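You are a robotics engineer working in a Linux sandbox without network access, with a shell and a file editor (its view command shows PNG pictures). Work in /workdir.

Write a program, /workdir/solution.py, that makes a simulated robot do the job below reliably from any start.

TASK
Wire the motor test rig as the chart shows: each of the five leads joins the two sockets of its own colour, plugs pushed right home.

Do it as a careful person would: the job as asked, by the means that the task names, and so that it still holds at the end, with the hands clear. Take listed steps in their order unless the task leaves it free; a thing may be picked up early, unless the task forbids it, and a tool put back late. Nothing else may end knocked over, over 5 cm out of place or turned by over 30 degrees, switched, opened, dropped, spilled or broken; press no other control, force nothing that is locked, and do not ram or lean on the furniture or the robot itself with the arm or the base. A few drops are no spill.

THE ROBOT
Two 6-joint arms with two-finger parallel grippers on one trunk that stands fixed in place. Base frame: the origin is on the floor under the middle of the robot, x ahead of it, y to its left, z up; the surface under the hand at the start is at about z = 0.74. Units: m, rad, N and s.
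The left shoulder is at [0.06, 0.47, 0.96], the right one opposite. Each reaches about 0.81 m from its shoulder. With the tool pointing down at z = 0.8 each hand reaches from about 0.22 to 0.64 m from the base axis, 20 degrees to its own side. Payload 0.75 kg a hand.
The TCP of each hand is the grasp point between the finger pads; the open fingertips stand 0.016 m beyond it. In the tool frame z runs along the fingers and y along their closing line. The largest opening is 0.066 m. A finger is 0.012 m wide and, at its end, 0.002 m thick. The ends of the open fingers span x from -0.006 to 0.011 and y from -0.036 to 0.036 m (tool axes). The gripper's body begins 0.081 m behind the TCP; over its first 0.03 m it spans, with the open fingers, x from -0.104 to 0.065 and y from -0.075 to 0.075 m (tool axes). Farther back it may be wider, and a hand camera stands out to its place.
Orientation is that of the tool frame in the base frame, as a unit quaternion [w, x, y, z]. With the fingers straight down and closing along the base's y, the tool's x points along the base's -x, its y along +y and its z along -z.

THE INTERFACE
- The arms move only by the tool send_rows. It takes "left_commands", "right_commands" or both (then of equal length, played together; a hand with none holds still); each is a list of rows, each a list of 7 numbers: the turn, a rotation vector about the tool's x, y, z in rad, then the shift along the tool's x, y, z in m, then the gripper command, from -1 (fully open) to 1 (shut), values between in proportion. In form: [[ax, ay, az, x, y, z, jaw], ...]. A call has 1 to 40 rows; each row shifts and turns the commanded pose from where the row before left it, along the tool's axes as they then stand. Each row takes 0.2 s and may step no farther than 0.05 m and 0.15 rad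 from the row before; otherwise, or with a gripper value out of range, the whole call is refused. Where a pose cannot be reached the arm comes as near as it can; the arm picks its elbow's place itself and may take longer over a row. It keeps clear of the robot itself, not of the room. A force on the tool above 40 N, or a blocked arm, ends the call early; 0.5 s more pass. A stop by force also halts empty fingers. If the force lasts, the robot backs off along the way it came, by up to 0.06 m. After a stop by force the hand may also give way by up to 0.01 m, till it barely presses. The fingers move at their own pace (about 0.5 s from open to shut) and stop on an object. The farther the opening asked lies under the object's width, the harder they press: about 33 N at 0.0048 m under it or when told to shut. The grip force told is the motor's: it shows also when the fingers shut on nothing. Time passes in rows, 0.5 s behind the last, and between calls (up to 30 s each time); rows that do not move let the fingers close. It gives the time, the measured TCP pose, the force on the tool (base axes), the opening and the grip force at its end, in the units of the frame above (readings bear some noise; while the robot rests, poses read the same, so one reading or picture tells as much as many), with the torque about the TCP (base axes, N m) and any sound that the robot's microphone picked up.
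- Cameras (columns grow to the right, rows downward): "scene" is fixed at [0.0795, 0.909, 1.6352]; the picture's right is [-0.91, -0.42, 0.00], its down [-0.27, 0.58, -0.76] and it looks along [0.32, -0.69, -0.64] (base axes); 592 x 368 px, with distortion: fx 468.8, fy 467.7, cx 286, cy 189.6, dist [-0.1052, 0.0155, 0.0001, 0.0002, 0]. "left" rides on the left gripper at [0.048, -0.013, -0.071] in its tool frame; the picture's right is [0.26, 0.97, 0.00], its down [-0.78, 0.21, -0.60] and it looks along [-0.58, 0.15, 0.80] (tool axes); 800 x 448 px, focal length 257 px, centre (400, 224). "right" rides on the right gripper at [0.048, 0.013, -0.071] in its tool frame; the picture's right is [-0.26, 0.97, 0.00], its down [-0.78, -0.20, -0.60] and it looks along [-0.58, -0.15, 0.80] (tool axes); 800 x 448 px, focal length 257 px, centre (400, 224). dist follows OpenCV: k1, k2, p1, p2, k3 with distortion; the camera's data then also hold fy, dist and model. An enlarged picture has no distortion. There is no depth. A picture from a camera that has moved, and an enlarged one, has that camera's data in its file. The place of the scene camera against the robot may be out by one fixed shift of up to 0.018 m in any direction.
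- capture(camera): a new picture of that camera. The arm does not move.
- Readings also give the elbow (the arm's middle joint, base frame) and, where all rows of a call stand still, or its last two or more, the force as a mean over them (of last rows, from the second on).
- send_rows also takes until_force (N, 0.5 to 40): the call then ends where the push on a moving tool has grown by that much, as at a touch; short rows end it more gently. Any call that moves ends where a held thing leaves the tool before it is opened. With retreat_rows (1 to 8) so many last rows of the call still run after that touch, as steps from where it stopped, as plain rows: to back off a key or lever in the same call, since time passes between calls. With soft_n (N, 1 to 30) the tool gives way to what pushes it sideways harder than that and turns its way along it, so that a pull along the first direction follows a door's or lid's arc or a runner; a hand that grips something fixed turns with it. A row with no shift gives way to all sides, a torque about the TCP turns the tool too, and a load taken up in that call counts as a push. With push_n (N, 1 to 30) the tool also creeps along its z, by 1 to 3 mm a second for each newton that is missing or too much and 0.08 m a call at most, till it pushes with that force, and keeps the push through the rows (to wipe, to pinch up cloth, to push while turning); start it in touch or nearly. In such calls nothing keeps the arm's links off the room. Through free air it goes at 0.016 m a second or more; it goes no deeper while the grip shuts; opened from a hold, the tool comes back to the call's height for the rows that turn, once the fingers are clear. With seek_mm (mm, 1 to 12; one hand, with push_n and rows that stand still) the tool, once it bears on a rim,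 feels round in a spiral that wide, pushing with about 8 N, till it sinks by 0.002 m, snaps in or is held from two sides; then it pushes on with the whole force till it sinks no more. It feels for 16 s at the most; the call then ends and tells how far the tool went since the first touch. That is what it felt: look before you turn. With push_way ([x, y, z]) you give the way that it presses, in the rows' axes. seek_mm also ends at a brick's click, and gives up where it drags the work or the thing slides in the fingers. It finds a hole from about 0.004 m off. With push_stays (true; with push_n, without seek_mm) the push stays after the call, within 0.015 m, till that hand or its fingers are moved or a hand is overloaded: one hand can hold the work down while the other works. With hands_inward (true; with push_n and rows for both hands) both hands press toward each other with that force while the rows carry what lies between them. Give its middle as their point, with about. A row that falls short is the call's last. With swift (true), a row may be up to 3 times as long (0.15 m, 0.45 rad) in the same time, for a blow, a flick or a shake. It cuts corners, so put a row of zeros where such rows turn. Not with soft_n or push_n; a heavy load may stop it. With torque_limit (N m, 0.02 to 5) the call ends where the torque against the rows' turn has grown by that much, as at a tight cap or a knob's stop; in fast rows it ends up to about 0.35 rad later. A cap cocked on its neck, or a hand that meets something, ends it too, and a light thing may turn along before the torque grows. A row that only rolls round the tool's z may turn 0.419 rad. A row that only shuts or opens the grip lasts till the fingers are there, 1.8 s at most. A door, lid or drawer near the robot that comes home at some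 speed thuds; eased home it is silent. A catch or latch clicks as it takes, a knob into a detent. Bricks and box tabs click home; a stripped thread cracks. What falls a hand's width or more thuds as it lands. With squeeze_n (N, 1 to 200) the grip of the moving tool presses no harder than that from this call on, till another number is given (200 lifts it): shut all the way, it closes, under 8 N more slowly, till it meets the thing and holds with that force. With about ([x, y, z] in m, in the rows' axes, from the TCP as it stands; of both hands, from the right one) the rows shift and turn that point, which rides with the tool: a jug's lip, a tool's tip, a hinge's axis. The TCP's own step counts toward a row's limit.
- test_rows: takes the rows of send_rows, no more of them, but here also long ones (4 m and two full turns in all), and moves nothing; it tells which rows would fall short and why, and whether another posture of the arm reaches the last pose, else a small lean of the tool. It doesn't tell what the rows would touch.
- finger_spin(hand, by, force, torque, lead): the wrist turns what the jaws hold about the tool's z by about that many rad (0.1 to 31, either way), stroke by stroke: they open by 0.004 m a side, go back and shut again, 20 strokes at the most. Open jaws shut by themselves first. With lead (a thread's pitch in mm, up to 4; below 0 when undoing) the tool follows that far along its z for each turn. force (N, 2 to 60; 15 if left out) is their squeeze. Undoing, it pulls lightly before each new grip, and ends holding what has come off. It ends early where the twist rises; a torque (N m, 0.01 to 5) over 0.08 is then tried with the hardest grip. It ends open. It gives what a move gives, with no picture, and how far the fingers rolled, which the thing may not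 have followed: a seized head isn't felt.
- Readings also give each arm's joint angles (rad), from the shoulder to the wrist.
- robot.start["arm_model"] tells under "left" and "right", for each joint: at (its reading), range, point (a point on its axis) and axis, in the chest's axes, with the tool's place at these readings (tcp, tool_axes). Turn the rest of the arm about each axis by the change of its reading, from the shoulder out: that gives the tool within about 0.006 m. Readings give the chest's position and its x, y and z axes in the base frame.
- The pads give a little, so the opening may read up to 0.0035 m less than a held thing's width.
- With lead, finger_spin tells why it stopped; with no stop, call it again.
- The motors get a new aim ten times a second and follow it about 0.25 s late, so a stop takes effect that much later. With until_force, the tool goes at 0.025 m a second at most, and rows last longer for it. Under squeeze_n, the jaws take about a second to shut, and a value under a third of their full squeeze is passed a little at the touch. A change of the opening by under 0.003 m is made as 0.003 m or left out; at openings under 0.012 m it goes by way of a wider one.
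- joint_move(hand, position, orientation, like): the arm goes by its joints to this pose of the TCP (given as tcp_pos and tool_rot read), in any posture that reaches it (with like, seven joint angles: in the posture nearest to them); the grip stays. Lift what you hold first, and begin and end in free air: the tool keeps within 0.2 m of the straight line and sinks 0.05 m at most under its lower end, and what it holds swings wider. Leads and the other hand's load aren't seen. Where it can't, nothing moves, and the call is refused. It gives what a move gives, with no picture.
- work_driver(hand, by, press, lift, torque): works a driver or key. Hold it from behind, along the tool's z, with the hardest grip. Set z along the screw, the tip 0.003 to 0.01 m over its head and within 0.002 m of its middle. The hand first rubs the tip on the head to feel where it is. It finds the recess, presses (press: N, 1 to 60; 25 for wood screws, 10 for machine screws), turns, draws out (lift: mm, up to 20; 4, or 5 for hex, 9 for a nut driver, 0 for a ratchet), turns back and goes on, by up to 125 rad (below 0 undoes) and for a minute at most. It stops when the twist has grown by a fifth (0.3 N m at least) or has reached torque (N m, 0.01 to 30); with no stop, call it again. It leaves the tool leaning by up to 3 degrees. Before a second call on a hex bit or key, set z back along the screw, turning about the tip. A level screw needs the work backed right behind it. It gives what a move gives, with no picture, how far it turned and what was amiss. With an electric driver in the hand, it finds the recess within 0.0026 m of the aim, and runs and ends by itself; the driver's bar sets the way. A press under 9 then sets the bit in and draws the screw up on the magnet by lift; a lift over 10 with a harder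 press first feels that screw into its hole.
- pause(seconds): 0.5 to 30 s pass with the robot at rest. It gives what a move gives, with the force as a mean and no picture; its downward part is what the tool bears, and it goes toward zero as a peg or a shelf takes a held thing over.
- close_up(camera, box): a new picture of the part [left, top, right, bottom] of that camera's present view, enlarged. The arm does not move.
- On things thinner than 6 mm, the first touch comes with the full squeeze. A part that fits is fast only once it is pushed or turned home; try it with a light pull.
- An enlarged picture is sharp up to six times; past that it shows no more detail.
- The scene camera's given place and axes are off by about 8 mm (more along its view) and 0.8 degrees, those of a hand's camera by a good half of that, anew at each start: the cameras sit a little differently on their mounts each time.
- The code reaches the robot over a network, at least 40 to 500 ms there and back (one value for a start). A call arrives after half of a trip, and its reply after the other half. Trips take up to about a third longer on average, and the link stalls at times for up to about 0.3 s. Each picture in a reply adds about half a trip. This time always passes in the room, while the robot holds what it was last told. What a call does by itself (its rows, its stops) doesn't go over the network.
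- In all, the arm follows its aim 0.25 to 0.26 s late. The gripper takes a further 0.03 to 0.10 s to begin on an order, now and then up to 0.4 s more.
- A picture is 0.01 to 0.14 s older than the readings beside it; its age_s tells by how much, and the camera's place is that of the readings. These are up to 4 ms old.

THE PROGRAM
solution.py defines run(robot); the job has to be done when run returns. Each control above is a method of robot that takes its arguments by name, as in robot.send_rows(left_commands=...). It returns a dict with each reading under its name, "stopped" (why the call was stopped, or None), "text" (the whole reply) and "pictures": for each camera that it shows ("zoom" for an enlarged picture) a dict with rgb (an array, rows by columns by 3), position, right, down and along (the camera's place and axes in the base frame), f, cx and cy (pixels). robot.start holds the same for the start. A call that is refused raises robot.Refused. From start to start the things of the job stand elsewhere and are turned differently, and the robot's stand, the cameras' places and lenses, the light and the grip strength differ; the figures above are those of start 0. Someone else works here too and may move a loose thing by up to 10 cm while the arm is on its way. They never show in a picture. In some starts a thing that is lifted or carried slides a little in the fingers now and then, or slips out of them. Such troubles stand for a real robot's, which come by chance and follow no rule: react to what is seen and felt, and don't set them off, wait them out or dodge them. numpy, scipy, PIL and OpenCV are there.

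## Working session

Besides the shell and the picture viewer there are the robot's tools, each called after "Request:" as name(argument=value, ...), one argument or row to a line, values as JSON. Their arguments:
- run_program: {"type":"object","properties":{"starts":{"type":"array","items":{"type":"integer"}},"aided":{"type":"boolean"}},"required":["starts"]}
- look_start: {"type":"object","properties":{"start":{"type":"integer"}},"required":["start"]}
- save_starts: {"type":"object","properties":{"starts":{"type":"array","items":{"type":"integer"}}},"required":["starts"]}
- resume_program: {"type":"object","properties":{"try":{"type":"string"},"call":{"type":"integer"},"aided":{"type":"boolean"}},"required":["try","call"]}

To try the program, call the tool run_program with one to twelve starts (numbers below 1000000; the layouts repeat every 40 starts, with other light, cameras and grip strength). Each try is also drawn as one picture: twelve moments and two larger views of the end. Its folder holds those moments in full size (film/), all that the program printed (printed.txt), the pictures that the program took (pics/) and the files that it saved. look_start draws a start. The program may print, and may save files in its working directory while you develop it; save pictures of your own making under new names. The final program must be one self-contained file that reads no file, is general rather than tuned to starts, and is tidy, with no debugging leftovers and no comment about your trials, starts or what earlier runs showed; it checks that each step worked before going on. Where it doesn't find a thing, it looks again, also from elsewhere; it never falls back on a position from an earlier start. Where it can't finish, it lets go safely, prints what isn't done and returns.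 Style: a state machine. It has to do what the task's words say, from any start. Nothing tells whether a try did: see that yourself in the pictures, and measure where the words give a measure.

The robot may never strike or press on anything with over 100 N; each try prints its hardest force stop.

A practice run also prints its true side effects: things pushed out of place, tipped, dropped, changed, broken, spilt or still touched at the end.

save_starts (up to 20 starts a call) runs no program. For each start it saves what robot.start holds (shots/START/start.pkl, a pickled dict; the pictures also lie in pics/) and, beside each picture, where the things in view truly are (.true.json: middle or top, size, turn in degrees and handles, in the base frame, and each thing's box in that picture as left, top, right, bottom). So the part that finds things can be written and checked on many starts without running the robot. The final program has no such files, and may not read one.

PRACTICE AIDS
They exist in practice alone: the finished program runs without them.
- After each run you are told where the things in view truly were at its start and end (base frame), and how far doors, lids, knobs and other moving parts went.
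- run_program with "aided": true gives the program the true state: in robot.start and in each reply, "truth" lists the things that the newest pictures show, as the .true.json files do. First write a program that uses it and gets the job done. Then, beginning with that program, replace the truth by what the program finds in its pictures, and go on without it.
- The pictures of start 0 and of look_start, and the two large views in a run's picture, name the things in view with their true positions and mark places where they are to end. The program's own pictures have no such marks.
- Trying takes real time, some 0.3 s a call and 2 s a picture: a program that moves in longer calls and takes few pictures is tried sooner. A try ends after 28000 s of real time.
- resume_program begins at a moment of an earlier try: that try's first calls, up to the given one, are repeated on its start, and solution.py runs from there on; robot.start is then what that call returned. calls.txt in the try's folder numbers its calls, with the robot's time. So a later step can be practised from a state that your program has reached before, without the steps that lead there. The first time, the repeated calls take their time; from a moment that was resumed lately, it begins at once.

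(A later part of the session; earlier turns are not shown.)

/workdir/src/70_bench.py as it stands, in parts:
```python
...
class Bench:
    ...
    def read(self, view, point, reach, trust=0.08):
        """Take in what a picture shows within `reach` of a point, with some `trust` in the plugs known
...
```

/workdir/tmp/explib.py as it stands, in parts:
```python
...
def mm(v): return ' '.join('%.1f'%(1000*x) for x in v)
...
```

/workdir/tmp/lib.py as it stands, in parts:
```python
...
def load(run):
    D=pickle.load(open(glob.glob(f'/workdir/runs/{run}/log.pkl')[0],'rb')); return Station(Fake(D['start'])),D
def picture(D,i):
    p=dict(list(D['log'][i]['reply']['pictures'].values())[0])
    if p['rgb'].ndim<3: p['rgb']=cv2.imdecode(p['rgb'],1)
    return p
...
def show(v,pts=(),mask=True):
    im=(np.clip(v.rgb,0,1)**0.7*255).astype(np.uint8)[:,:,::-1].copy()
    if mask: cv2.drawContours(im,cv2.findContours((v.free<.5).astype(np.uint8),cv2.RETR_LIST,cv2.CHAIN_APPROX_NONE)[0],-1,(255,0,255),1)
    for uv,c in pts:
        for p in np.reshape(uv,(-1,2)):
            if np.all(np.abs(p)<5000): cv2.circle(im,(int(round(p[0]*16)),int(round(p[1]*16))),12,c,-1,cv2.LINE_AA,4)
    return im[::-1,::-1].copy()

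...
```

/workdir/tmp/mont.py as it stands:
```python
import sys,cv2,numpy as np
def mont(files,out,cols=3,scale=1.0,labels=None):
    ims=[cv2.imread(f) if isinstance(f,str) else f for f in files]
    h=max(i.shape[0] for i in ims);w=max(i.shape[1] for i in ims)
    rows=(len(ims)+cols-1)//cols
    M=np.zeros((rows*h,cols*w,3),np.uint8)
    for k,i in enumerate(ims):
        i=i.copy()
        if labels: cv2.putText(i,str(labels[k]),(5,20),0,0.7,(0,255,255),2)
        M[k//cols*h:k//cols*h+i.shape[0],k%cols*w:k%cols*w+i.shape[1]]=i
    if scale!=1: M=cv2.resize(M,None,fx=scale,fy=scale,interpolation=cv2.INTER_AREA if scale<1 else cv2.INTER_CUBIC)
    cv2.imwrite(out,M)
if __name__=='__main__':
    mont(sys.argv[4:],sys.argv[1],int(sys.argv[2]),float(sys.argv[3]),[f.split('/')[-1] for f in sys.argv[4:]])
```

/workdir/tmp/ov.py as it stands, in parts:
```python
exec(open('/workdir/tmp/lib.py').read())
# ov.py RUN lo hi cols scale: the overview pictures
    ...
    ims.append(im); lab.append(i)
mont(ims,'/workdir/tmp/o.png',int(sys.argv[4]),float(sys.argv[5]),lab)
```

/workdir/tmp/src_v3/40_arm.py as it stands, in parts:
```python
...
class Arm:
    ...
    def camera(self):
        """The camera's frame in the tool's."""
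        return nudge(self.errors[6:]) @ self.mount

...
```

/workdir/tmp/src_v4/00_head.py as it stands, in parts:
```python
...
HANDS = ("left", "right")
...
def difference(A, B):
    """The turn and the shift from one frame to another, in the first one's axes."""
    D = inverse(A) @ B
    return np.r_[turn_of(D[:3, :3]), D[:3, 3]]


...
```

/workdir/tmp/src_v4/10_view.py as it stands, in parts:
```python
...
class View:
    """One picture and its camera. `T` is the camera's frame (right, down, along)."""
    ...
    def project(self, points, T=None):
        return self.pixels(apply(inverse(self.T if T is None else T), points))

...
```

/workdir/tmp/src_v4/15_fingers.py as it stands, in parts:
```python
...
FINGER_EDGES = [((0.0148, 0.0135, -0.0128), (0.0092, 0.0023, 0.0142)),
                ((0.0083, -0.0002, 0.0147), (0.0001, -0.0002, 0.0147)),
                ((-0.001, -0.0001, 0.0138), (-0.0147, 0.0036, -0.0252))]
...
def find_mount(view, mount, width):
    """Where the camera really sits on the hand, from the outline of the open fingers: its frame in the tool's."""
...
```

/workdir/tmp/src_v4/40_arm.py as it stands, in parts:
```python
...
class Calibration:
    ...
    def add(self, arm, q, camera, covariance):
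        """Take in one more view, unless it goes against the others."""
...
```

```bash
cd /workdir && cat src/20_rig.py src/30_plug.py src/35_cord.py
```

```text
# ---------------------------------------------------------------- the rig

# The rig's frame has its origin in the middle socket, x into the panels, y to the left and z up.
SOCKETS = [("red", "+", 0.205), ("black", "-", 0.164), ("black", "-", 0.082), ("red", "+", 0.041),
           ("blue", "A", 0.0), ("yellow", "B", -0.041), ("green", "C", -0.082),
           ("yellow", "B", -0.169), ("green", "C", -0.210), ("blue", "A", -0.251)]
COLOURS = ("black", "red", "yellow", "green", "blue")
SUPPLY = ("black", "red")
SOCKET_POINTS = np.array([[0, y, 0] for _, _, y in SOCKETS])
SOCKET_PITCH = 0.041
SOCKET_RADIUS = 0.0096
SOCKET_HEIGHT = 0.038
BENCH_DEPTH = 0.29
PANELS = [(0.1331, 0.2355), (-0.1114, 0.1114), (-0.2812, -0.1382)]
PANEL_TOP, PANEL_FOOT = 0.0283, -0.0275
RIG_SOLIDS = [box((-0.003, 0.10), (-0.305, 0.26), (-0.038, -0.027)), box((0, 0.095), (-0.283, 0.237), (-0.03, 0.03)),
              box((0.02, 0.075), (-0.06, 0.06), (0.03, 0.05)), box((0.02, 0.075), (-0.255, -0.175), (0.03, 0.07))]
# Outlines of the labels over the sockets, as (y, z) in mm.
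LABELS = {
    "-": [(4.0, 23.7), (4.0, 20.5), (-3.4, 20.5), (-3.4, 23.7)],
    "+": [(1.2, 23.8), (1.2, 20.5), (4.4, 20.5), (4.4, 18.7), (1.2, 18.7), (1.2, 15.5), (-0.7, 15.5), (-0.7, 18.7),
          (-3.9, 18.7), (-3.9, 20.5), (-0.7, 20.5), (-0.7, 23.8)],
    "A": [(1.5, 23.6), (4.7, 14.5), (3.0, 14.5), (2.2, 16.8), (-1.4, 16.8), (-2.2, 14.5), (-4.0, 14.5), (-0.7, 23.6)],
    "B": [(4.1, 23.6), (4.1, 14.4), (-1.2, 14.4), (-3.1, 15.2), (-4.0, 16.9), (-3.4, 18.6), (-2.2, 19.3),
          (-3.4, 20.8), (-3.2, 22.5), (-1.0, 23.6)],
    "C": [(1.3, 23.8), (3.4, 22.6), (4.5, 20.1), (4.3, 17.0), (2.6, 14.9), (0.2, 14.2), (-2.4, 14.8), (-4.0, 16.8),
          (-2.6, 17.4), (-1.2, 15.9), (1.3, 16.0), (2.6, 17.7), (2.6, 20.4), (1.2, 22.3), (-1.1, 22.3), (-2.6, 21.0),
          (-3.9, 21.4), (-3.0, 23.0), (-1.3, 23.7)],
}


def rig_edges():
    """Points on the printed edges and the borders of the panels, with normals from white to dark."""
    points, normals = [], []

    def line(a, b, step):
        a, b = np.r_[0, a], np.r_[0, b]
        n = max(1, round(np.linalg.norm(b - a) / step))
        points.extend(a + (b - a) * (k + 0.5) / n for k in range(n))
        normals.extend([np.cross(unit(b - a), X)] * n)

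    for _, label, y in SOCKETS:
        for a in np.linspace(0, 2 * np.pi, 32, endpoint=False):
            outward = np.array([0, np.cos(a), np.sin(a)])
            points.append(Y * y + SOCKET_RADIUS * outward)
            normals.append(-outward)
        corners = np.array(LABELS[label]) / 1000 + (y, 0)
        for a, b in zip(corners, np.roll(corners, -1, axis=0)):
            line(a, b, 0.002)
    for right, left in PANELS:
        corners = np.array([(right, PANEL_FOOT), (left, PANEL_FOOT), (left, PANEL_TOP), (right, PANEL_TOP)])
        for a, b in zip(corners, np.roll(corners, -1, axis=0)):
            line(a, b, 0.004)
    return np.array(points), np.array(normals)


RIG_POINTS, RIG_NORMALS = rig_edges()


def rig_outline(view, rig, T=None):
    uv = view.project(apply(rig, RIG_POINTS), T)
    normal = normals_of(uv, view.project(apply(rig, RIG_POINTS + 1e-4 * np.cross(X, RIG_NORMALS)), T))
    outward = view.project(apply(rig, RIG_POINTS + 1e-4 * RIG_NORMALS), T) - uv
    return uv, normal * np.sign((normal * outward).sum(1))[:, None]


def socket_spots(view):
    """Small round spots of the leads' colours: (colour, pixel)."""
    hue, saturation, value = cv2.split(cv2.cvtColor(cv2.GaussianBlur(view.rgb, (0, 0), 0.8), cv2.COLOR_RGB2HSV))
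    spots = []
    for colour, middle, span in (("red", 0, 25), ("yellow", 55, 20), ("green", 135, 35), ("blue", 220, 25)):
        mask = (abs((hue - middle + 180) % 360 - 180) < span) & (saturation > 0.38) & (value > 0.15) & (view.free > 0)
        for contour in cv2.findContours(mask.astype(np.uint8), cv2.RETR_EXTERNAL, cv2.CHAIN_APPROX_NONE)[0]:
            if 10 <= len(contour) <= 250:
                middle_px, (short, long), _ = cv2.fitEllipse(contour)
                if short > 0.3 * long and abs(cv2.contourArea(contour) / (np.pi * short * long / 4) - 1) < 0.15:
                    spots.append((colour, middle_px))
    return spots


def search_rig(view, height):
    """Find the row of sockets anywhere in a picture. Gives the rig's frame and the camera's, or None."""
    spots = socket_spots(view)
    if len(spots) < 5:
        return None
    pixels = np.array([uv for _, uv in spots])
    places = view.cast(pixels, height)
    alike = np.array([[colour == socket[0] for colour, _ in spots] for socket in SOCKETS])
    best = (4.5, None)

    def frames(x):
        return frame(rot(Z * x[8]), [x[6], x[7], height]), view.T @ nudge(x)

    def sockets(x):
        rig, T = frames(x)
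        return view.project(apply(rig, SOCKET_POINTS), T)

    for (a, i), (b, j) in itertools.combinations(zip(*np.nonzero(alike)), 2):
        apart = (places[i] - places[j]) / max(SOCKET_POINTS[a, 1] - SOCKET_POINTS[b, 1], 1e-6)
        if not 2 <= b - a <= 5 or abs(apart[1] - 1) > 0.25 or abs(apart[0]) > 0.35:
            continue
        prior = np.r_[np.zeros(6), (places[i] - SOCKET_POINTS[a])[:2], 0]
        x, these, those = prior, [a, b], [i, j]
        for tolerance in (0.35, 0.2, 0.08):
            x, _ = refine(lambda x: (sockets(x)[these] - pixels[those]).ravel() / (6 * tolerance), x,
                          [0.05] * 3 + [0.008] * 3 + [0.2, 0.2, 0.03], prior, rounds=3)
            uv = sockets(x)
            pitch = np.linalg.norm(np.gradient(uv, SOCKET_POINTS[:, 1], axis=0), axis=1) * SOCKET_PITCH
            miss = np.where(alike, np.linalg.norm(uv[:, None] - pixels, axis=2) / pitch[:, None], 9)
            these = np.nonzero(miss.min(1) < tolerance)[0]
            those = miss.argmin(1)[these]
            if len(these) < 3:
                break
        merit = len(these) - np.linalg.norm(x[:3]) * 5
        if len(these) >= 5 and merit > best[0]:
            best = (merit, frames(x))
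    return best[1]


def slide_to_rig(view, rig, reach):
    """Turn the camera so that the rig's outline lies best on the picture, within `reach` metres."""
    white = view.channel("white")
    uv, _ = rig_outline(view, rig)
    seen = sample(view.free, uv) > 0.5
    if seen.sum() < 40:
        return
    middle = apply(rig, RIG_POINTS[seen].mean(0))
    scale = view.scale(middle)
    step = max(1.0, 0.0008 * scale)
    light = cv2.GaussianBlur(cv2.dilate(white, np.ones((2 * int(0.012 * scale) + 1,) * 2)), (0, 0), 0.004 * scale)
    image = cv2.GaussianBlur(white / (light + 0.05), (0, 0), step)
    span = np.arange(-np.ceil(reach * scale / step), np.ceil(reach * scale / step) + 1) * step
    shifts = np.stack(np.meshgrid(span, span), -1).reshape(-1, 1, 2)
    axis, best = unit(middle - view.T[:3, 3]), (-np.inf, None)
    for roll in np.arange(-round(reach / 0.008), round(reach / 0.008) + 1) * 1.5 * DEG:
        T = frame(rot(axis * roll) @ view.T[:3, :3], view.T[:3, 3])
        uv, normal = (a[seen][::2] for a in rig_outline(view, rig, T))
        fall = sample(image, shifts + uv - 1.5 * step * normal, np.nan) - sample(image, shifts + uv + 1.5 * step * normal, np.nan)
        merit = np.nan_to_num(np.clip(fall, -0.3, 0.3)).mean(1)
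        if merit.max() > best[0]:
            best = (merit.max(), T, shifts[merit.argmax(), 0])
    _, view.T, shift = best
    pixel = view.project(middle)
    turn = np.cross(unit(view.rays(pixel + shift)), unit(view.rays(pixel)))
    view.T = frame(rot(turn) @ view.T[:3, :3], view.T[:3, 3])


def fit_rig(view, rig, reach=0.008, spread=(0.03, 0.006)):
    """Correct a picture's camera by the rig in it. Gives the covariance of the camera's frame,
    or None, with the camera left as it was, where the rig isn't seen well."""
    guess, world = view.T, apply(rig, RIG_POINTS)
    if apply(inverse(rig), guess[:3, 3])[0] > -0.02:
        return None
    if reach:
        slide_to_rig(view, rig, reach)
    start = inverse(guess) @ view.T
    x = np.r_[turn_of(start[:3, :3]), start[:3, 3]]
    depth = apply(inverse(guess), world)[:, 2]
    for near in (0.003, 0.002, 0.0012, 0.0007, 0.0005):
        uv, normal = rig_outline(view, rig)
        seen = (sample(view.free, uv) > 0.5) & (depth > 0.02)
        if seen.sum() < 40:
            break
        pixels = max(2.0, near * view.f[0] / np.median(depth[seen]))
        offsets, found, visible = find_edges(view.channel("white"), view.free, uv, normal, pixels, 0.035)
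        found &= seen
        target, noise = (uv + normal * offsets[:, None])[found], max(0.4, pixels / 5)
        if found.sum() < 30:
            break
        x, covariance = refine(
            lambda x: ((view.project(world[found], guess @ nudge(x)) - target) * normal[found]).sum(1) / noise,
            x, np.repeat(spread, 3), rounds=3)
        view.T = guess @ nudge(x)
    else:
        good = (found & (abs(offsets) < 0.35 * pixels)).sum()
        if good >= max(60, 0.65 * (visible & seen).sum()):
            return 4 * covariance
    view.T = guess
    return None


# ---------------------------------------------------------------- plugs

# A plug's frame has its origin on the shoulder and x along the pin. Profiles are (x, radius).
BODY = [(-0.030, 0.0047), (-0.029, 0.0055), (-0.001, 0.0055), (0.0, 0.0047)]
TAIL = [(-0.038, 0.0027), (-0.030, 0.0036)]
PIN = [(0.0, 0.0019), (0.014, 0.0019), (0.016, 0.0008)]
PIN_LENGTH = 0.016
PLUG_RADIUS = 0.0055


def lathe(profile):
    a = np.linspace(0, 2 * np.pi, 48, endpoint=False)
    return np.array([[x, r * np.cos(t), r * np.sin(t)] for x, r in profile for t in a])


PARTS = [lathe(BODY), lathe(TAIL), lathe(PIN)]


def plug_frame(shoulder, heading, pitch=0.0):
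    return frame(rot(Z * heading) @ rot(-Y * pitch), shoulder)


def heading_of(T):
    return np.arctan2(T[1, 0], T[0, 0])


def plug_hulls(view, plug):
    """For each part of a plug, its outline in the picture and the model points on it."""
    hulls = []
    for points in PARTS:
        uv = view.project(apply(plug, points)).astype(np.float32)
        k = cv2.convexHull(uv, returnPoints=False, clockwise=False)[:, 0]
        hulls.append((uv[k], points[k]))
    return hulls


def plug_outline(view, plug, spacing):
    """Points round a plug's outline: in its frame, in the picture, their normals, and their part."""
    hulls, found = plug_hulls(view, plug), []
    for part, (uv, points) in enumerate(hulls):
        uv, points = np.vstack([uv, uv[:1]]), np.vstack([points, points[:1]])
        along = np.r_[0, np.cumsum(np.linalg.norm(np.diff(uv, axis=0), axis=1))]
        s = np.arange(0, along[-1], max(spacing, along[-1] / 150))
        k = np.clip(np.searchsorted(along, s, "right") - 1, 0, len(uv) - 2)
        model = np.stack([np.interp(s, along, c) for c in points.T], 1)
        pixel, normal = view.project(apply(plug, model)), normals_of(uv[k], uv[k + 1])
        keep = np.ones(len(s), bool)
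        for other, (hull, _) in enumerate(hulls):
            if other != part:
                keep &= [cv2.pointPolygonTest(hull, tuple(p), False) < 0 for p in pixel + 2 * normal]
        found.append((model[keep], pixel[keep], normal[keep], np.full(keep.sum(), part)))
    return [np.concatenate(column) for column in zip(*found)]


def fit_plug(view, colour, guess, spread, reaches, with_pin=True):
    """Lay a plug's outline on the edges of a picture. `spread` tells how far it may turn and shift
    from the guess. Gives its frame and the share of the visible outline that was found."""
    x, scale = np.zeros(6), view.scale(guess[:3, 3])
    for reach in reaches:
        pixels = max(2.0, reach * scale)
        model, uv, normal, part = plug_outline(view, guess @ nudge(x), max(1.5, 0.001 * scale))
        edges = np.array([find_edges(view.channel(colour), view.free, uv, normal, pixels, 0.04),
                          find_edges(view.channel("yellow"), view.free, uv, normal, pixels, 0.025)])
        offsets, found, visible = np.where(part < 2, edges[0], edges[1] * with_pin)
        found, target = found > 0, uv + normal * offsets[:, None]
        if found.sum() < 12:
            return guess, 0.0
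        x, _ = refine(lambda x: ((view.project(apply(guess @ nudge(x), model)) - target) * normal).sum(1)[found]
                      / (0.4 * pixels), x, spread, rounds=3)
    return guess @ nudge(x), (found & (abs(offsets) < 0.6 * pixels)).sum() / max(visible.sum(), 12)


def stencil(*patches):
    """Points beside a plug's axis, as rows of (along, across, weight)."""
    return np.array([(x / 1000, y / 1000, weight / len(xs) / len(ys))
                     for xs, ys, weight in patches for x in xs for y in ys])


COLOUR_STENCIL = stencil((range(-28, 0, 4), (-3.5, 0, 3.5), 0.36), ((-33, -36, -40, -44), (0,), 0.08),
                         (range(-28, 0, 4), (-8.5, 8.5), -0.22), ((-38, -42), (-5.5, 5.5), -0.06),
                         ((8, 12), (-4.5, 4.5), -0.08), ((22, 26), (0,), -0.04))
GOLD_STENCIL = stencil(((8, 10, 12, 14), (0,), 0.1), ((10, 14), (-4.5, 4.5), -0.06))
REAR_STENCIL = stencil((range(-29, -19), (-4.3, 4.3), 0.35), (range(-36, -8, 3), (0,), 0.2),
                       (range(-42, -32), (-4.7, 4.7), -0.3), (range(-30, -14, 3), (-8, 8), -0.15))


def match(view, colour, pattern, shoulders, axes):
    """How well a colour follows a stencil laid along each of these plugs."""
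    across = unit(np.cross(axes, shoulders - view.T[:3, 3]))
    x, y, weight = pattern.T
    points = shoulders[:, None] + x[:, None] * axes[:, None] + y[:, None] * across[:, None]
    return sample(view.likeness(colour), view.project(points)) @ weight


def plug_merits(view, colour, shoulders, axes):
    """How much the picture looks like a plug at each of these places; 1 at best."""
    return match(view, colour, COLOUR_STENCIL, shoulders, axes) + match(view, "gold", GOLD_STENCIL, shoulders, axes)


def bench_map(view, colour, height, xs, ys):
    """A colour's likeness on a level plane, with rows along `xs` and columns along `ys`."""
    points = np.stack(np.broadcast_arrays(xs[:, None], ys, height), -1)
    local = apply(inverse(view.T), points)
    return sample(view.likeness(colour), view.pixels(local)) * (local[..., 2] > 0.02)


def fit_lying(view, colour, guess):
    """The plug that lies on the bench near a guess: its frame, and how sure it is."""
    slides, best = box(np.arange(-0.006, 0.0061, 0.001), np.arange(-0.004, 0.0041, 0.001), [0]), (-np.inf, None)
    for turn in np.arange(-9, 10, 3) * DEG:
        plug = guess @ frame(p=-0.015 * X) @ plug_frame(0 * X, turn) @ frame(p=0.015 * X)
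        shifts = slides @ plug[:3, :3].T
        merits = outline_merits(view, colour, plug, shifts)
        best = max(best, (merits.max(), shifted(plug, shifts[merits.argmax()])), key=lambda choice: choice[0])
    plug, share = fit_plug(view, colour, best[1], [1e-3, 0.02, 0.1, 0.003, 0.003, 0.0005], (0.0015, 0.001))
    return plug, (plug_merits(view, colour, plug[None, :3, 3], plug[None, :3, 0])[0] + share) / 2


def lying_plugs(view, colour, height, area):
    """The plugs of a colour that lie on the bench within an area (x0, x1, y0, y1), as (frame, merit)."""
    xs, ys = np.arange(area[0], area[1], 0.0015), np.arange(area[2], area[3], 0.0015)
    flat = bench_map(view, colour, height, xs, ys)
    core, around = cv2.GaussianBlur(flat, (0, 0), 2.0), cv2.GaussianBlur(flat, (0, 0), 7.0)
    stout = np.where(core > 0.35, core - around, 0)
    peaks = np.argwhere((stout > 0.55) & (stout == ndimage.maximum_filter(stout, 11)))
    heading, along, across = (grid.ravel() for grid in np.meshgrid(
        np.arange(0, 360, 10) * DEG, np.arange(0.003, 0.028, 0.003), (-0.0015, 0, 0.0015)))
    axes = np.stack([np.cos(heading), np.sin(heading), 0 * heading], 1)
    found = []
    for i, j in sorted(peaks, key=lambda peak: -stout[tuple(peak)])[:12]:
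        shoulders = [xs[i], ys[j], height] + along[:, None] * axes + across[:, None] * np.cross(Z, axes)
        merits = plug_merits(view, colour, shoulders, axes)
        ahead = axes @ axes[merits.argmax()] > 0
        for k in (np.where(ahead, merits, -1).argmax(), np.where(ahead, -1, merits).argmax()):
            if merits[k] > max(0.45, merits.max() - 0.15):
                found.append(fit_lying(view, colour, plug_frame(shoulders[k], heading[k])))
    return distinct(found)


def middle_of(plug):
    return apply(plug, [-0.015, 0, 0])


def distinct(found):
    """Keep the best of the findings (frame, merit) that lie at one place."""
    kept = []
    for plug, merit in sorted(found, key=lambda finding: -finding[1]):
        if all(np.linalg.norm(middle_of(plug) - middle_of(other)) > 0.014 for other, _ in kept):
            kept.append((plug, merit))
    return kept


def outline_merits(view, colour, plug, shifts):
    """How well the picture's edges follow a plug's outline, with the plug moved by each of these shifts."""
    scale = view.scale(plug[:3, 3])
    model, _, normal, part = plug_outline(view, plug, max(1.0, 0.0008 * scale))
    uv, side = view.project(apply(plug, model) + shifts[:, None]), normal * max(1.0, 0.0005 * scale)
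    falls = [sample(view.channel(name), uv - side) - sample(view.channel(name), uv + side) for name in (colour, "yellow")]
    shown = sample(view.free, uv - side) * sample(view.free, uv + side)
    return (shown * (np.tanh(np.maximum(np.where(part < 2, *falls), 0) / 0.08) - 0.4)).sum(1) / 50


def held_plug(view, colour, tool, guess):
    """Where a plug sits between the fingers: its frame in the tool's, and how well it fits.
    It may have slid along the pads, or turned between them."""
    grip = apply(inverse(guess), PAD)[0] * X
    slides = box(np.arange(-0.012, 0.0121, 0.0008), [0], np.arange(-0.004, 0.0041, 0.001))
    doubt = 0.02 * np.log1p((slides[:, 0] / 0.002) ** 2) + 0.03 * np.log1p((slides[:, 2] / 0.001) ** 2)
    best = (-np.inf, None)
    for pitch in np.r_[-60:-15:3, -15:15:1.5, 15:61:3] * DEG:
        plug = tool @ guess @ frame(p=grip) @ plug_frame(0 * X, 0, pitch) @ frame(p=-grip)
        shifts = slides @ plug[:3, :3].T
        merits = outline_merits(view, colour, plug, shifts) - doubt - 0.02 * np.log1p((pitch / 0.05) ** 2)
        best = max(best, (merits.max(), shifted(plug, shifts[merits.argmax()])), key=lambda choice: choice[0])
    plug, share = fit_plug(view, colour, best[1], [1e-3, 0.02, 0.015, 0.001, 0.0005, 0.0007], (0.001, 0.0007, 0.0005))
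    trace("   merit", round(best[0], 2), level=1)
    return inverse(tool) @ plug, share


def plug_in_socket(view, colour, socket):
    """How far a socket's plug stands out from home, or None if no plug is seen there, and whether that is
    seen clearly. Its cord may pull it askew, and its shoulder doesn't show against the socket's ring."""
    outs, turns = (grid.ravel() for grid in np.meshgrid(np.arange(-0.002, 0.0165, 0.001), np.arange(-18, 19, 2) * DEG))
    axes = np.c_[np.cos(turns), np.sin(turns), 0 * turns] @ socket[:3, :3].T
    merits = match(view, colour, REAR_STENCIL, socket[:3, 3] - outs[:, None] * axes, axes) - turns ** 2
    guess = socket @ plug_frame(0 * X, turns[merits.argmax()]) @ frame(p=-outs[merits.argmax()] * X)
    view = view.without([apply(socket, box((-0.004, 0.002), (-0.01, 0.01), (-0.006, 0.007)))], 0)
    plug, share = fit_plug(view, colour, guess, [1e-3, 0.002, 0.04, 0.003, 0.0007, 0.0003], (0.002, 0.001, 0.0007), False)
    out = -apply(inverse(socket), plug[:3, 3])[0]
    trace("socket", round(merits.max(), 2), round(share, 2), mm([out]), round(turns[merits.argmax()] / DEG))
    return (out if merits.max() + share > 0.8 else None), share > 0.7


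def seated_solid(k):
    """The room that a plug in socket `k` takes up, in the rig's frame."""
    return box((-0.045, 0), SOCKET_POINTS[k, 1] + np.array([-0.006, 0.006]), (-0.006, 0.006))


# ---------------------------------------------------------------- cords

CORD, CORD_RADIUS, CORD_STEP = 0.32, 0.002, 0.006
CORD_LENGTHS = np.arange(0, CORD, CORD_STEP) + 0.02
TAIL_END = -0.038 * X
RING = np.array([[r * np.cos(a), r * np.sin(a), 0] for r in (0.3, 0.65, 1) for a in np.arange(0, 360, 30) * DEG])


def likeness_in(views, colour, points):
    """A colour's likeness at these points, from several pictures together."""
    each = np.array([sample(view.likeness(colour), view.project(points)) for view in views])
    return np.where(each.max(0) > 0, each.max(0), each.min(0))


def covered(views, colour, points):
    """Whether any other lead than this one shows at these points."""
    return np.max([likeness_in(views, other, points) for other in COLOURS if other != colour], axis=0) > 0.7


def clutter(views, colour, points, radius):
    """The share of the bench round each point that the other leads cover."""
    return covered(views, colour, points[:, None] + radius * RING).mean(1)


def follow_cord(views, colour, plug, table):
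    """The way of a cord from its plug's tail on: points CORD_STEP apart, and how well each is seen."""
    bends, tail = np.linspace(-0.45, 0.45, 7), apply(plug, TAIL_END)
    ways, headings, merits = tail[None, None], np.array([heading_of(plug) + np.pi]), np.zeros(1)
    for length in np.arange(CORD_STEP, CORD, CORD_STEP):
        merits, headings = (merits[:, None] - 2 * bends ** 2).ravel(), (headings[:, None] + bends).ravel()
        ways, axes = np.repeat(ways, len(bends), 0), np.stack([np.cos(headings), np.sin(headings), 0 * headings], 1)
        ahead = ways[:, -1] + CORD_STEP * axes
        ahead[:, 2] = np.interp(length, (0.02, 0.15), (tail[2], table + CORD_RADIUS))
        seen = likeness_in(views, colour, ahead[:, None] + np.cross(Z, axes)[:, None] * [[-0.0014], [0], [0.0014]]).mean(1)
        again = np.linalg.norm(ways[:, :-2] - ahead[:, None], axis=2).min(1, initial=1) < CORD_STEP
        merits += np.where(again, -0.5, seen)
        order = np.argsort(-merits)
        cells = np.round(np.c_[ahead[:, :2] / 0.0015, headings / 0.3])[order]
        keep = order[np.sort(np.unique(cells, axis=0, return_index=True)[1])[:500]]
        ways, headings, merits = np.concatenate([ways, ahead[:, None]], 1)[keep], headings[keep], merits[keep]
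    return ways[0], likeness_in(views, colour, ways[0])


def crossings(view, table):
    """Where a picture shows one lead cut in two by another that lies over it: (lower, upper, point)."""
    width = 2 * CORD_RADIUS * view.scale(view.cast([view.width / 2, view.height / 2], table))
    reach, pieces, found = np.ones((2 * round(1.4 * width) + 1,) * 2), {}, []
    for colour in COLOURS:
        _, labels, sizes, _ = cv2.connectedComponentsWithStats((view.likeness(colour) > 0).astype(np.uint8))
        pieces[colour] = np.where(sizes[labels, cv2.CC_STAT_AREA] > 2.5 * width ** 2, labels, 0).astype(np.float32)
    for lower, labels in pieces.items():
        between = cv2.dilate(labels, reach) > cv2.erode(np.where(labels > 0, labels, 1e6), reach)
        for upper in set(COLOURS) - {lower}:
            _, _, sizes, middles = cv2.connectedComponentsWithStats((between & (pieces[upper] > 0)).astype(np.uint8))
            found += [(lower, upper, view.cast(uv, table))
                      for uv, size in zip(middles[1:], sizes[1:, cv2.CC_STAT_AREA]) if size > 0.7 * width ** 2]
    return found


def trailed(point, ways, length):
    """Where a thing at `point` ends when a cord of this length is led along each of these ways.
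    The cord draws it and, being stiff, also pushes it."""
    least = 0.7 * min(length, np.linalg.norm(point - ways[0, 0]))
    for ahead in ways:
        distance = np.linalg.norm(point - ahead, axis=1, keepdims=True) + 1e-9
        point = point + (point - ahead) * (np.clip(distance, least, length) / distance - 1)
    return point


def foreign(colour, other):
    """Whether one is a supply lead and the other a motor lead. Hooked together, such two are too short."""
    return (colour in SUPPLY) != (other in SUPPLY)


def blocks(m, points):
    """Whether a plug in socket `m` keeps the fingers from plugs at these points of the rig's frame."""
    return (points[..., 0] > -0.065) & (abs(points[..., 1] - SOCKET_POINTS[m, 1]) < 0.06)


def traps(colour, points, k):
    """Whether the finished lead of this colour lies round these points of the rig's frame,
    or between them and socket `k`."""
    left, right = [y for other, _, y in SOCKETS if other == colour]
    reach, target = 0.045 + 0.42 * np.sqrt(CORD ** 2 - (left - right) ** 2), SOCKET_POINTS[k, 1]
    if foreign(colour, SOCKETS[k][0]):
        left, right = (np.inf, right) if target < right else (left, -np.inf)
    x, y = points[..., 0], points[..., 1]
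    return (x > -reach) & (y > right - 0.025) & (y < left + 0.025) & (colour != SOCKETS[k][0])
```

```bash
cd /workdir && cat tmp/lib.py | head -60; ls runs/021_start66 runs/021_start66/pics | head -30; grep -n "survey" runs/021_start66/trace.txt | head; grep -n "survey " runs/021_start67/trace.txt runs/021_start47/trace.txt| head
```

```text
import glob,sys,pickle,os,time
import numpy as np
for _f in sorted(glob.glob(os.environ.get('SRC','/workdir/src')+'/*.py'))+['/workdir/tmp/explib.py']:
    exec(compile(open(_f).read(),_f,'exec'),globals())
sys.path.insert(0,'/workdir/tmp')
from mont import mont
class Fake:
    def __init__(s,start): s.start=start
def load(run):
    D=pickle.load(open(glob.glob(f'/workdir/runs/{run}/log.pkl')[0],'rb')); return Station(Fake(D['start'])),D
def picture(D,i):
    p=dict(list(D['log'][i]['reply']['pictures'].values())[0])
    if p['rgb'].ndim<3: p['rgb']=cv2.imdecode(p['rgb'],1)
    return p
def logview(st,D,i):
    c=D['log'][i]; a=st.arms[c['args']['camera']]
    r=[k['reply'] for k in D['log'][:i] if 'left_tcp_pos' in k['reply']][-1]
    for b in st.arms.values(): b.take(r)
    if c.get('x') is not None:
        st.calibration=Calibration(st.arms,np.eye(4)); st.calibration.x=c['x']; st.calibration.covariance=c['cov']; st.seated=set(c['seated'])
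        for h,e in zip(HANDS,c['x'][4:].reshape(2,-1)): st.arms[h].real=st.arms[h].told.altered(np.r_[e,np.zeros(6)][:18])
    return a.view(picture(D,i)),a
def show(v,pts=(),mask=True):
    im=(np.clip(v.rgb,0,1)**0.7*255).astype(np.uint8)[:,:,::-1].copy()
    if mask: cv2.drawContours(im,cv2.findContours((v.free<.5).astype(np.uint8),cv2.RETR_LIST,cv2.CHAIN_APPROX_NONE)[0],-1,(255,0,255),1)
    for uv,c in pts:
        for p in np.reshape(uv,(-1,2)):
            if np.all(np.abs(p)<5000): cv2.circle(im,(int(round(p[0]*16)),int(round(p[1]*16))),12,c,-1,cv2.LINE_AA,4)
    return im[::-1,::-1].copy()

def states(run):
    """call index -> (state name, last take line)"""
    out={}; 
    for l in open(f'/workdir/runs/{run}/trace.txt'):
        w=l.split()
        if len(w)==2 and w[0][0]=='.' and w[1].isupper(): out[int(w[0][1:])]=w[1]
    return out
def replay(run,upto=10**9):
    """yield (i,state,st,arm,view,truth) for each enlarged picture, with the calibration made anew"""
    st,D=load(run); S=states(run); state=None; st.D=D
    for i,c in enumerate(D['log'][:upto]):
        state=S.get(i,state)
        if 'left_tcp_pos' in c['reply']:
            for b in st.arms.values(): b.take(c['reply'])
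        if c['name'] not in ('capture','close_up'): continue
        a=st.arms[c['args']['camera']]; st.seated=set(c['seated']); v=a.view(picture(D,i))
        if c['name']=='capture': st.seen=st.calibrate(v,a); st.ok=getattr(st,'ok',[])+[st.seen is not None]
        else: yield i,state,st,a,v,c['reply'].get('truth') or []
def true_rig(D):
    P=[]
    for c in D['log']:
        P+=[(t['name'].split()[0],t['centre']) for t in c['reply'].get('truth') or [] if t['name'].endswith('plug') and abs(t['centre'][2]-0.778)<0.0006]
    x=np.median([p[0] for c,p in P]); ys=np.arange(-0.15,0.16,0.0005)
    m=[sum(min(0.003,min(abs(p[1]-y-s[2]) for s in SOCKETS if s[0]==c)) for c,p in P[::5]) for y in ys]
    return frame(p=[x+0.011,ys[np.argmin(m)],0.778])
runs/021_start66:
calls.txt
film
film.png
log.pkl
pics
printed.txt
solution.py
trace.txt

runs/021_start66/pics:
000_left.json
000_left.png
000_right.json
000_right.png
000_scene.json
000_scene.png
004_left.json
004_left.png
007_left.json
007_left.png
011_left.json
011_left.png
014_left.json
014_left.png
017_left.json
017_left.png
020_left.json
020_left.png
023_left.json
2:16 survey 7 7 [ 0.0164  0.451  -0.0279  0.7782] 2.9 -1.2 11.2 -36.9 -10.6 36.4 -3.2 -1.0 -0.2 -0.6 0.7 1.3 -0.2 -13.9 -0.0 -0.0 -0.0 -3.6
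3:32 survey 7 7 [ 0.0073  0.4464 -0.0325  0.7785] 11.8 -5.8 -6.8 -19.0 -9.7 46.9 12.5 3.7 0.2 -5.1 -1.6 4.6 -5.9 0.6 0.0 -0.0 1.0 -5.1
runs/021_start67/trace.txt:2:16 survey 7 7 [ 0.0316  0.4602 -0.0164  0.7782] 6.0 3.7 -3.0 -114.6 -3.1 18.5 -1.2 1.8 -0.1 -0.9 0.6 1.1 6.6 -8.0 -0.0 -0.0 -0.0 -3.3
runs/021_start67/trace.txt:3:32 survey 7 7 [ 0.0095  0.4487 -0.0267  0.7783] -9.1 -4.4 2.3 60.4 -28.2 33.3 -0.3 1.3 0.2 -0.8 0.3 0.9 -0.1 -5.2 -0.0 0.6 1.5 -1.9
runs/021_start47/trace.txt:2:15 survey 7 7 [-0.0076  0.5348 -0.0916  0.7783] -1.4 -5.4 0.6 47.3 22.1 13.4 0.6 -0.9 -0.1 -1.0 0.7 1.0 -4.3 -2.3 0.0 0.0 0.0 -4.1
runs/021_start47/trace.txt:3:31 survey 7 7 [-0.0056  0.5363 -0.0898  0.7783] 8.0 6.6 -11.1 -47.8 79.6 37.9 -0.6 -2.2 0.2 -1.0 0.2 0.7 -2.7 -1.5 0.0 -0.2 -0.6 -0.8
```

```bash
cd /workdir && python3 tmp/ev.py '021_start66' | head -70 | cut -c1-220
```

```text
== 021_start66 s 
  103 fetch yellow None
   s 
  128 fetch yellow 444.9 -316.8; fetch cost 12.6 least 1.7 12; pinch right 430.7 -205.3 heading -35 tilt 40 off 1.9 0.8 -0.4 w 0.0 to 294.2 -370.9; drawn w 0.0
   s 
  183 fetch yellow None; fetch cost 16.8 least 2.6 10; pinch right 430.2 -203.7 heading -42 tilt 40 off 2.0 1.1 -0.4 w 0.0 to 294.4 -370.7; drawn w 0.0
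  208 take green 355.6 -325.4 -79 -> 8 right 22 0; grip 19 off -1.0 1.6 1.8 w 0.0098; line(p-0 0.0 tip -19.0,-1.5,-0.1); line(p-0 0.0 tip -18.6,1.1,-0.1); lay 337.2 -222.8 -45
  239 take green 338.8 -226.8 -46 -> 8 right 17 0; grip 23 off -0.5 1.3 2.8 w 0.0096; line(p0 0.0 tip -18.9,0.4,-1.0); line(p0 0.0 tip -19.0,0.7,-0.0); lay 337.6 -222.9 -45
  270 take green 343.0 -226.5 -34 -> 8 right 27 0; grip 16 off -0.3 2.1 1.9 w 0.0096; line(p-0 0.0 tip -19.5,-0.9,-0.2); line(p-0 0.0 tip -19.4,0.3,-0.1); lay 337.8 -222.9 -45
  301 take red 426.1 -84.8 -80 -> 3 right 12 16; grip 16 off 0.9 -0.1 -0.2 w 0.0098; line(p0 0.29 tip -19.9,1.1,-0.0); line(p0 0.32 tip -19.5,0.4,0.7); lay 291.6 -33.8 0
   red0 red3 bla1 
  435 take black 359.7 -106.5 -58 -> 2 right 22 0; grip 19 off -0.5 -0.0 3.9 w 0.0096; line(p-0 0.39 tip -20.5,0.7,0.2); line(p-0 0.0 tip -20.0,2.3,2.1); lay 291.8 -33.5 0
   bla2 
  501 fetch green 335.3 -224.6; fetch cost 0.9 least 0.9 24; pinch right 300.2 -199.2 heading 158 tilt 15 off 0.6 0.4 -3.4 w 0.0 to 292.3 -340.6; drawn w 0.0
   Fgre s 
  550 take green 291.3 -36.9 43 -> 6 right 17 0; grip 19 off 2.2 1.0 4.1 w 0.0098; line(p0 0.0 tip -19.9,-0.0,0.6); line(p0 0.0 tip -19.4,1.1,1.2); lay 332.4 -113.3 0
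  581 take green 336.7 -110.4 2 -> 6 right 22 0; grip 23 off 0.8 2.3 4.0 w 0.0098; line(p-0 0.0 tip -19.7,0.3,1.5); line(p-0 0.0 tip -19.3,0.8,0.2); lay 332.4 -113.3 0
  612 take green 340.7 -110.2 2 -> 6 right 27 0; grip 16 off -0.5 -0.6 1.2 w 0.0098; line(p-0 0.19 tip -19.2,0.3,0.1); line(p-0 0.2 tip -20.1,1.5,1.0); lay 332.3 -113.3 0
   Fgre 
  661 take green 399.5 -181.6 -20 -> 6 right 32 0; gone
  666 take green 399.6 -181.7 -20 -> 6 right 22 0; gone
  671 fetch green 399.7 -181.6; fetch cost 0.8 least 0.8 24; pinch right 349.8 -169.0 heading 164 tilt 15 off -0.6 -0.9 -3.5 w 0.0 to 292.1 -221.2; drawn w 0.0
  691 take green 396.7 -180.8 -19 -> 6 right 27 0; gone
  696 take green 396.3 -180.8 -19 -> 6 right 17 0; gone
  701 fetch green 396.3 -181.0; fetch cost 1.3 least 1.3 24; pinch right 307.9 -152.3 heading 161 tilt 15 off -1.6 -1.2 -4.7 w 0.0 to 232.2 -130.9; drawn w 0.0
  721 take green 394.7 -179.9 -16 -> 6 right 22 0; gone
  726 take green 394.6 -180.2 -16 -> 6 right 32 0; gone
  731 take green 395.0 -180.2 -16 -> 6 right 27 0; gone
  736 take green 394.6 -180.2 -16 -> 6 right 17 0; grip 19 off -1.5 2.6 2.5 w 0.0096; line(p0 0.0 tip -20.4,0.5,-0.4); MISS; line(p0 0.0 tip -19.2,1.2,2.8); MISS; line(p0 0.0 tip -19.4,0.9,2.3); MISS; line(p0 0.0 tip -19
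  848 take green 341.1 -283.4 -26 -> 8 right 27 0; grip 19 off -0.0 1.7 2.4 w 0.0104; line(p-0 0.0 tip -19.2,0.1,-0.0); line(p-0 0.0 tip -20.2,0.9,0.1); lay 337.6 -222.7 -45
  879 take green 341.7 -222.9 -30 -> 8 right 22 0; grip 23 off -0.6 1.3 1.7 w 0.0096; line(p-0 0.26 tip -19.3,0.3,0.4); line(p-0 0.24 tip -18.9,0.1,0.1); lay 337.6 -222.7 -45
  910 take green 343.5 -225.4 -30 -> 8 right 17 0; grip 16 off -1.7 0.0 2.3 w 0.0098; line(p0 0.25 tip -18.4,-0.4,-0.7); line(p0 0.29 tip -19.0,-0.5,0.3); lay 337.6 -222.7 -45
  941 fetch green 336.6 -219.1; fetch cost 0.8 least 0.8 23; pinch right 276.1 -185.8 heading 153 tilt 15 off -1.4 -0.4 -3.8 w 0.0 to 262.5 -100.3; drawn w 0.0
  959 take green 336.8 -219.2 -31 -> 8 right 22 0; grip 23 off -0.2 3.1 3.0 w 0.01; line(p-0 0.0 tip -19.6,0.9,0.6); line(p-0 0.0 tip -19.0,0.5,-0.2); lay 337.6 -222.7 -45
  990 take green 344.4 -225.7 -30 -> 8 right 12 0; grip 16 off -0.9 1.9 2.0 w 0.0098; line(p0 0.22 tip -18.4,-0.3,-0.6); line(p0 0.0 tip -18.9,-0.2,0.2); lay 337.6 -222.7 -45
  1021 fetch green 335.9 -220.1; fetch cost 1.1 least 1.1 23; pinch right 257.0 -162.2 heading 123 tilt 15 off -0.0 0.3 -2.8 w 0.0 to 264.2 -68.4; drawn w 0.0
  1039 take green 335.7 -220.3 -32 -> 8 right 27 0; grip 23 off -1.2 1.8 2.6 w 0.0096; line(p-0 0.0 tip -19.3,0.2,0.3); line(p-0 0.0 tip -18.5,0.6,1.3); lay 337.6 -222.7 -45
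  1070 take green 342.5 -224.8 -30 -> 8 right 17 0; grip 16 off -0.6 3.8 3.3 w 0.0098; line(p0 0.0 tip -19.2,0.3,-0.5); line(p0 0.26 tip -18.5,0.3,-0.1); lay 337.6 -222.7 -45
   Fgre 
  1119 take green 287.4 -146.5 -78 -> 8 right 22 0; grip 23 off -0.1 0.2 2.2 w 0.0104; line(p-0 0.0 tip -18.4,1.0,-0.1); line(p-0 0.0 tip -18.8,0.6,0.3); lay 337.6 -222.7 -45
  1150 take green 345.3 -224.3 -45 -> 8 right 32 0; grip 16 off -1.2 1.4 3.2 w 0.01; line(p0 0.0 tip -18.4,0.4,0.0); line(p0 0.0 tip -18.8,0.2,-0.2); lay 337.6 -222.7 -45
   Fgre 
  1199 take green 345.2 -142.6 -84 -> 8 right 17 0; grip 23 off -0.3 -1.3 2.1 w 0.01; line(p0 0.0 tip -19.1,1.0,-0.0); line(p0 0.0 tip -19.2,1.1,0.7); lay 337.6 -222.7 -45
  1230 take green 348.6 -220.4 -57 -> 8 right 27 0; grip 16 off -1.7 2.5 2.5 w 0.01; line(p-0 0.0 tip -19.1,-0.2,-0.6); line(p-0 0.0 tip -18.5,0.2,0.1); lay 337.5 -222.7 -45
   Fgre 
  1279 take green 341.7 -143.6 -77 -> 8 right 22 0; grip 23 off -0.6 -1.0 2.0 w 0.01; line(p-0 0.0 tip -19.6,-0.9,-0.4); line(p-0 0.3 tip -18.9,0.9,0.3); lay 337.5 -222.7 -45
  1310 take green 346.4 -218.4 -59 -> 8 right 12 0; grip 16 off -1.7 1.3 2.3 w 0.0096; line(p0 0.0 tip -18.6,0.5,-0.1); line(p0 0.0 tip -19.1,-0.1,-0.3); lay 337.5 -222.7 -45
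  1341 take green 341.6 -213.9 -56 -> 8 right 27 0; grip 27 off -0.1 -0.1 2.5 w 0.0098; line(p-0 0.0 tip -19.2,0.0,-0.3); MISS; line(p-0 0.0 tip -19.1,0.4,0.8); MISS; line(p-0 0.0 tip -18.9,0.3,1.5); MISS; line(p-0 0.0 t
   Fblu s Fblu s 
  1497 take blue 263.6 -46.3 -66 -> 9 right 17 0; grip 19 off -1.2 2.3 4.4 w 0.0098; line(p0 0.0 tip -18.9,0.3,0.6); line(p0 0.0 tip -19.5,0.2,-0.8); lay 338.0 -302.7 -45
  1529 take blue 346.1 -293.9 -37 -> 9 right 22 0; grip 23 off 0.0 1.3 2.0 w 0.0098; line(p-0 0.0 tip -18.9,0.1,0.6); line(p-0 0.0 tip -19.1,-0.9,-0.9); lay 338.0 -302.7 -45
   s 
  1580 take blue 345.2 -302.3 -39 -> 9 right 27 0; grip 16 off 0.7 2.9 2.8 w 0.0096; line(p-0 0.27 tip -18.8,2.1,0.8); line(p-0 0.0 tip -18.5,0.8,0.7); lay 338.0 -302.7 -45
  1611 fetch blue 343.0 -292.0; fetch cost 1.1 least 1.1 24; pinch right 284.5 -254.8 heading 143 tilt 15 off -1.3 -1.6 -4.2 w 0.0 to 382.8 -369.6; drawn w 0.0
   s 
  1637 take blue 342.3 -292.9 -37 -> 9 right 22 0; grip 23 off -0.6 1.5 2.7 w 0.0096; line(p-0 0.0 tip -19.2,-0.1,0.1); line(p-0 0.0 tip -19.1,-0.2,0.0); lay 338.0 -302.7 -45
  1670 take blue 343.9 -303.8 -38 -> 9 right 32 0; grip 16 off -1.8 3.3 2.8 w 0.0096; line(p0 0.0 tip -19.6,0.6,0.6); line(p0 0.24 tip -19.0,0.8,-0.1); lay 338.0 -302.7 -45
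   Fblu s 
  1760 fetch blue None; fetch cost 500.0 least 1000.0 0
   s 
  1804 fetch blue None; fetch cost 500.0 least 1000.0 0
   s 
  1846 fetch blue None; fetch cost 500.0 least 1000.0 0
  1852 fetch yellow 444.2 -328.4; fetch cost 21.4 least 2.4 14; pinch right 433.9 -246.0 heading -22 tilt 40 off 0.2 -0.4 -2.7 w 0.0068 to 294.1 -311.5; 1871 STOP stopped in row 3 (right hand): the force on the tool chan
  1879 fetch yellow 443.9 -332.8; fetch cost 24.8 least 2.4 20; pinch right 433.2 -246.1 heading -20 tilt 28 off 0.3 1.8 -2.8 w 0.0062 to 297.5 -342.8; 1893 STOP stopped in row 2 (right hand): the force on the tool chang
  1901 fetch yellow 444.6 -338.5; fetch cost 27.3 least 2.4 21; pinch right 430.1 -246.2 heading -18 tilt 28 off 1.2 1.9 -2.4 w 0.006 to 297.5 -402.8; 1915 STOP stopped in row 2 (right hand): the force on the tool change
  1923 fetch yellow 444.5 -340.7; fetch cost 26.9 least 2.5 21; pinch right 427.3 -242.9 heading -26 tilt 28 off 0.3 -0.9 -4.0 w 0.007 to 297.5 -402.9; 1937 STOP stopped in row 2 (right hand): the force on the tool chang
  1945 fetch yellow 445.3 -344.6; fetch cost 24.6 least 2.6 21; pinch right 437.8 -68.2 heading 15 tilt 28 off 1.3 1.4 -1.6 w 0.0 to 297.5 -12.3; drawn w 0.0
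  1986 END picks 60 troubles 4
```

```bash
cd /workdir && cat > tmp/mt.py <<'EOF'
exec(open('/workdir/tmp/lib.py').read())
st,D=load(sys.argv[1])
ims=[]
for h in HANDS:
    a=st.arms[h]
    v=View(D['start']['pictures'][h])
    print(h, mm(difference(a.lens,a.camera)), mm(a.camera[:3,3]-a.lens[:3,3]))
    t = np.linspace(0, 1, 20)[:, None]
    points = np.vstack([np.add(p, np.subtract(q, p) * t) for p, q in FINGER_EDGES]) + Y * a.width / 2
    points=np.vstack([points,points*[1,-1,1]])
    ims.append(show(v,[(v.project(points,a.camera),(0,0,255)),(v.project(points,a.lens),(255,0,0))],False))
    for i,c in enumerate(D['log'][:34]):
        if c['name']=='capture' and c['args']['camera']==h:
            w=View(picture(D,i)); m=find_mount(w,a.lens,a.width); print('  ',i,mm(m[:3,3]-a.lens[:3,3]), mm(difference(a.lens,m)[:3]))
cv2.imwrite('tmp/o.png',np.vstack(ims))
EOF
python3 tmp/mt.py 021_start66
```

```text
left -0.5 4.9 -0.0 -0.9 -0.7 -0.9 0.9 -1.2 -0.3
   2 0.7 -1.1 -0.3 1.8 4.9 1.1
   4 0.8 -1.1 -0.2 0.7 4.9 0.9
   7 0.9 -1.1 -0.2 -0.7 4.2 0.2
   9 0.2 -1.7 -1.7 8.0 8.6 -7.5
   11 0.7 -1.3 -0.3 1.9 7.1 1.1
   13 1.0 -0.8 -0.3 -0.7 1.8 0.1
   15 0.9 -1.1 -0.3 -0.5 5.0 0.5
right 9.2 22.8 9.3 -1.3 0.2 -0.3 0.3 -1.3 -0.4
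   18 -3.2 -2.5 6.0 9.5 2.6 11.4
   20 0.2 -5.4 -5.2 12.4 4.1 -13.0
   23 -3.2 -2.5 6.1 7.8 2.1 11.5
   25 -3.2 -2.5 6.0 8.9 2.0 11.0
   27 -3.3 -2.5 6.1 9.4 1.6 11.0
   29 0.6 -5.3 -7.3 15.6 -1.4 -16.5
   31 -3.2 -2.5 6.1 8.6 1.6 11.1
```

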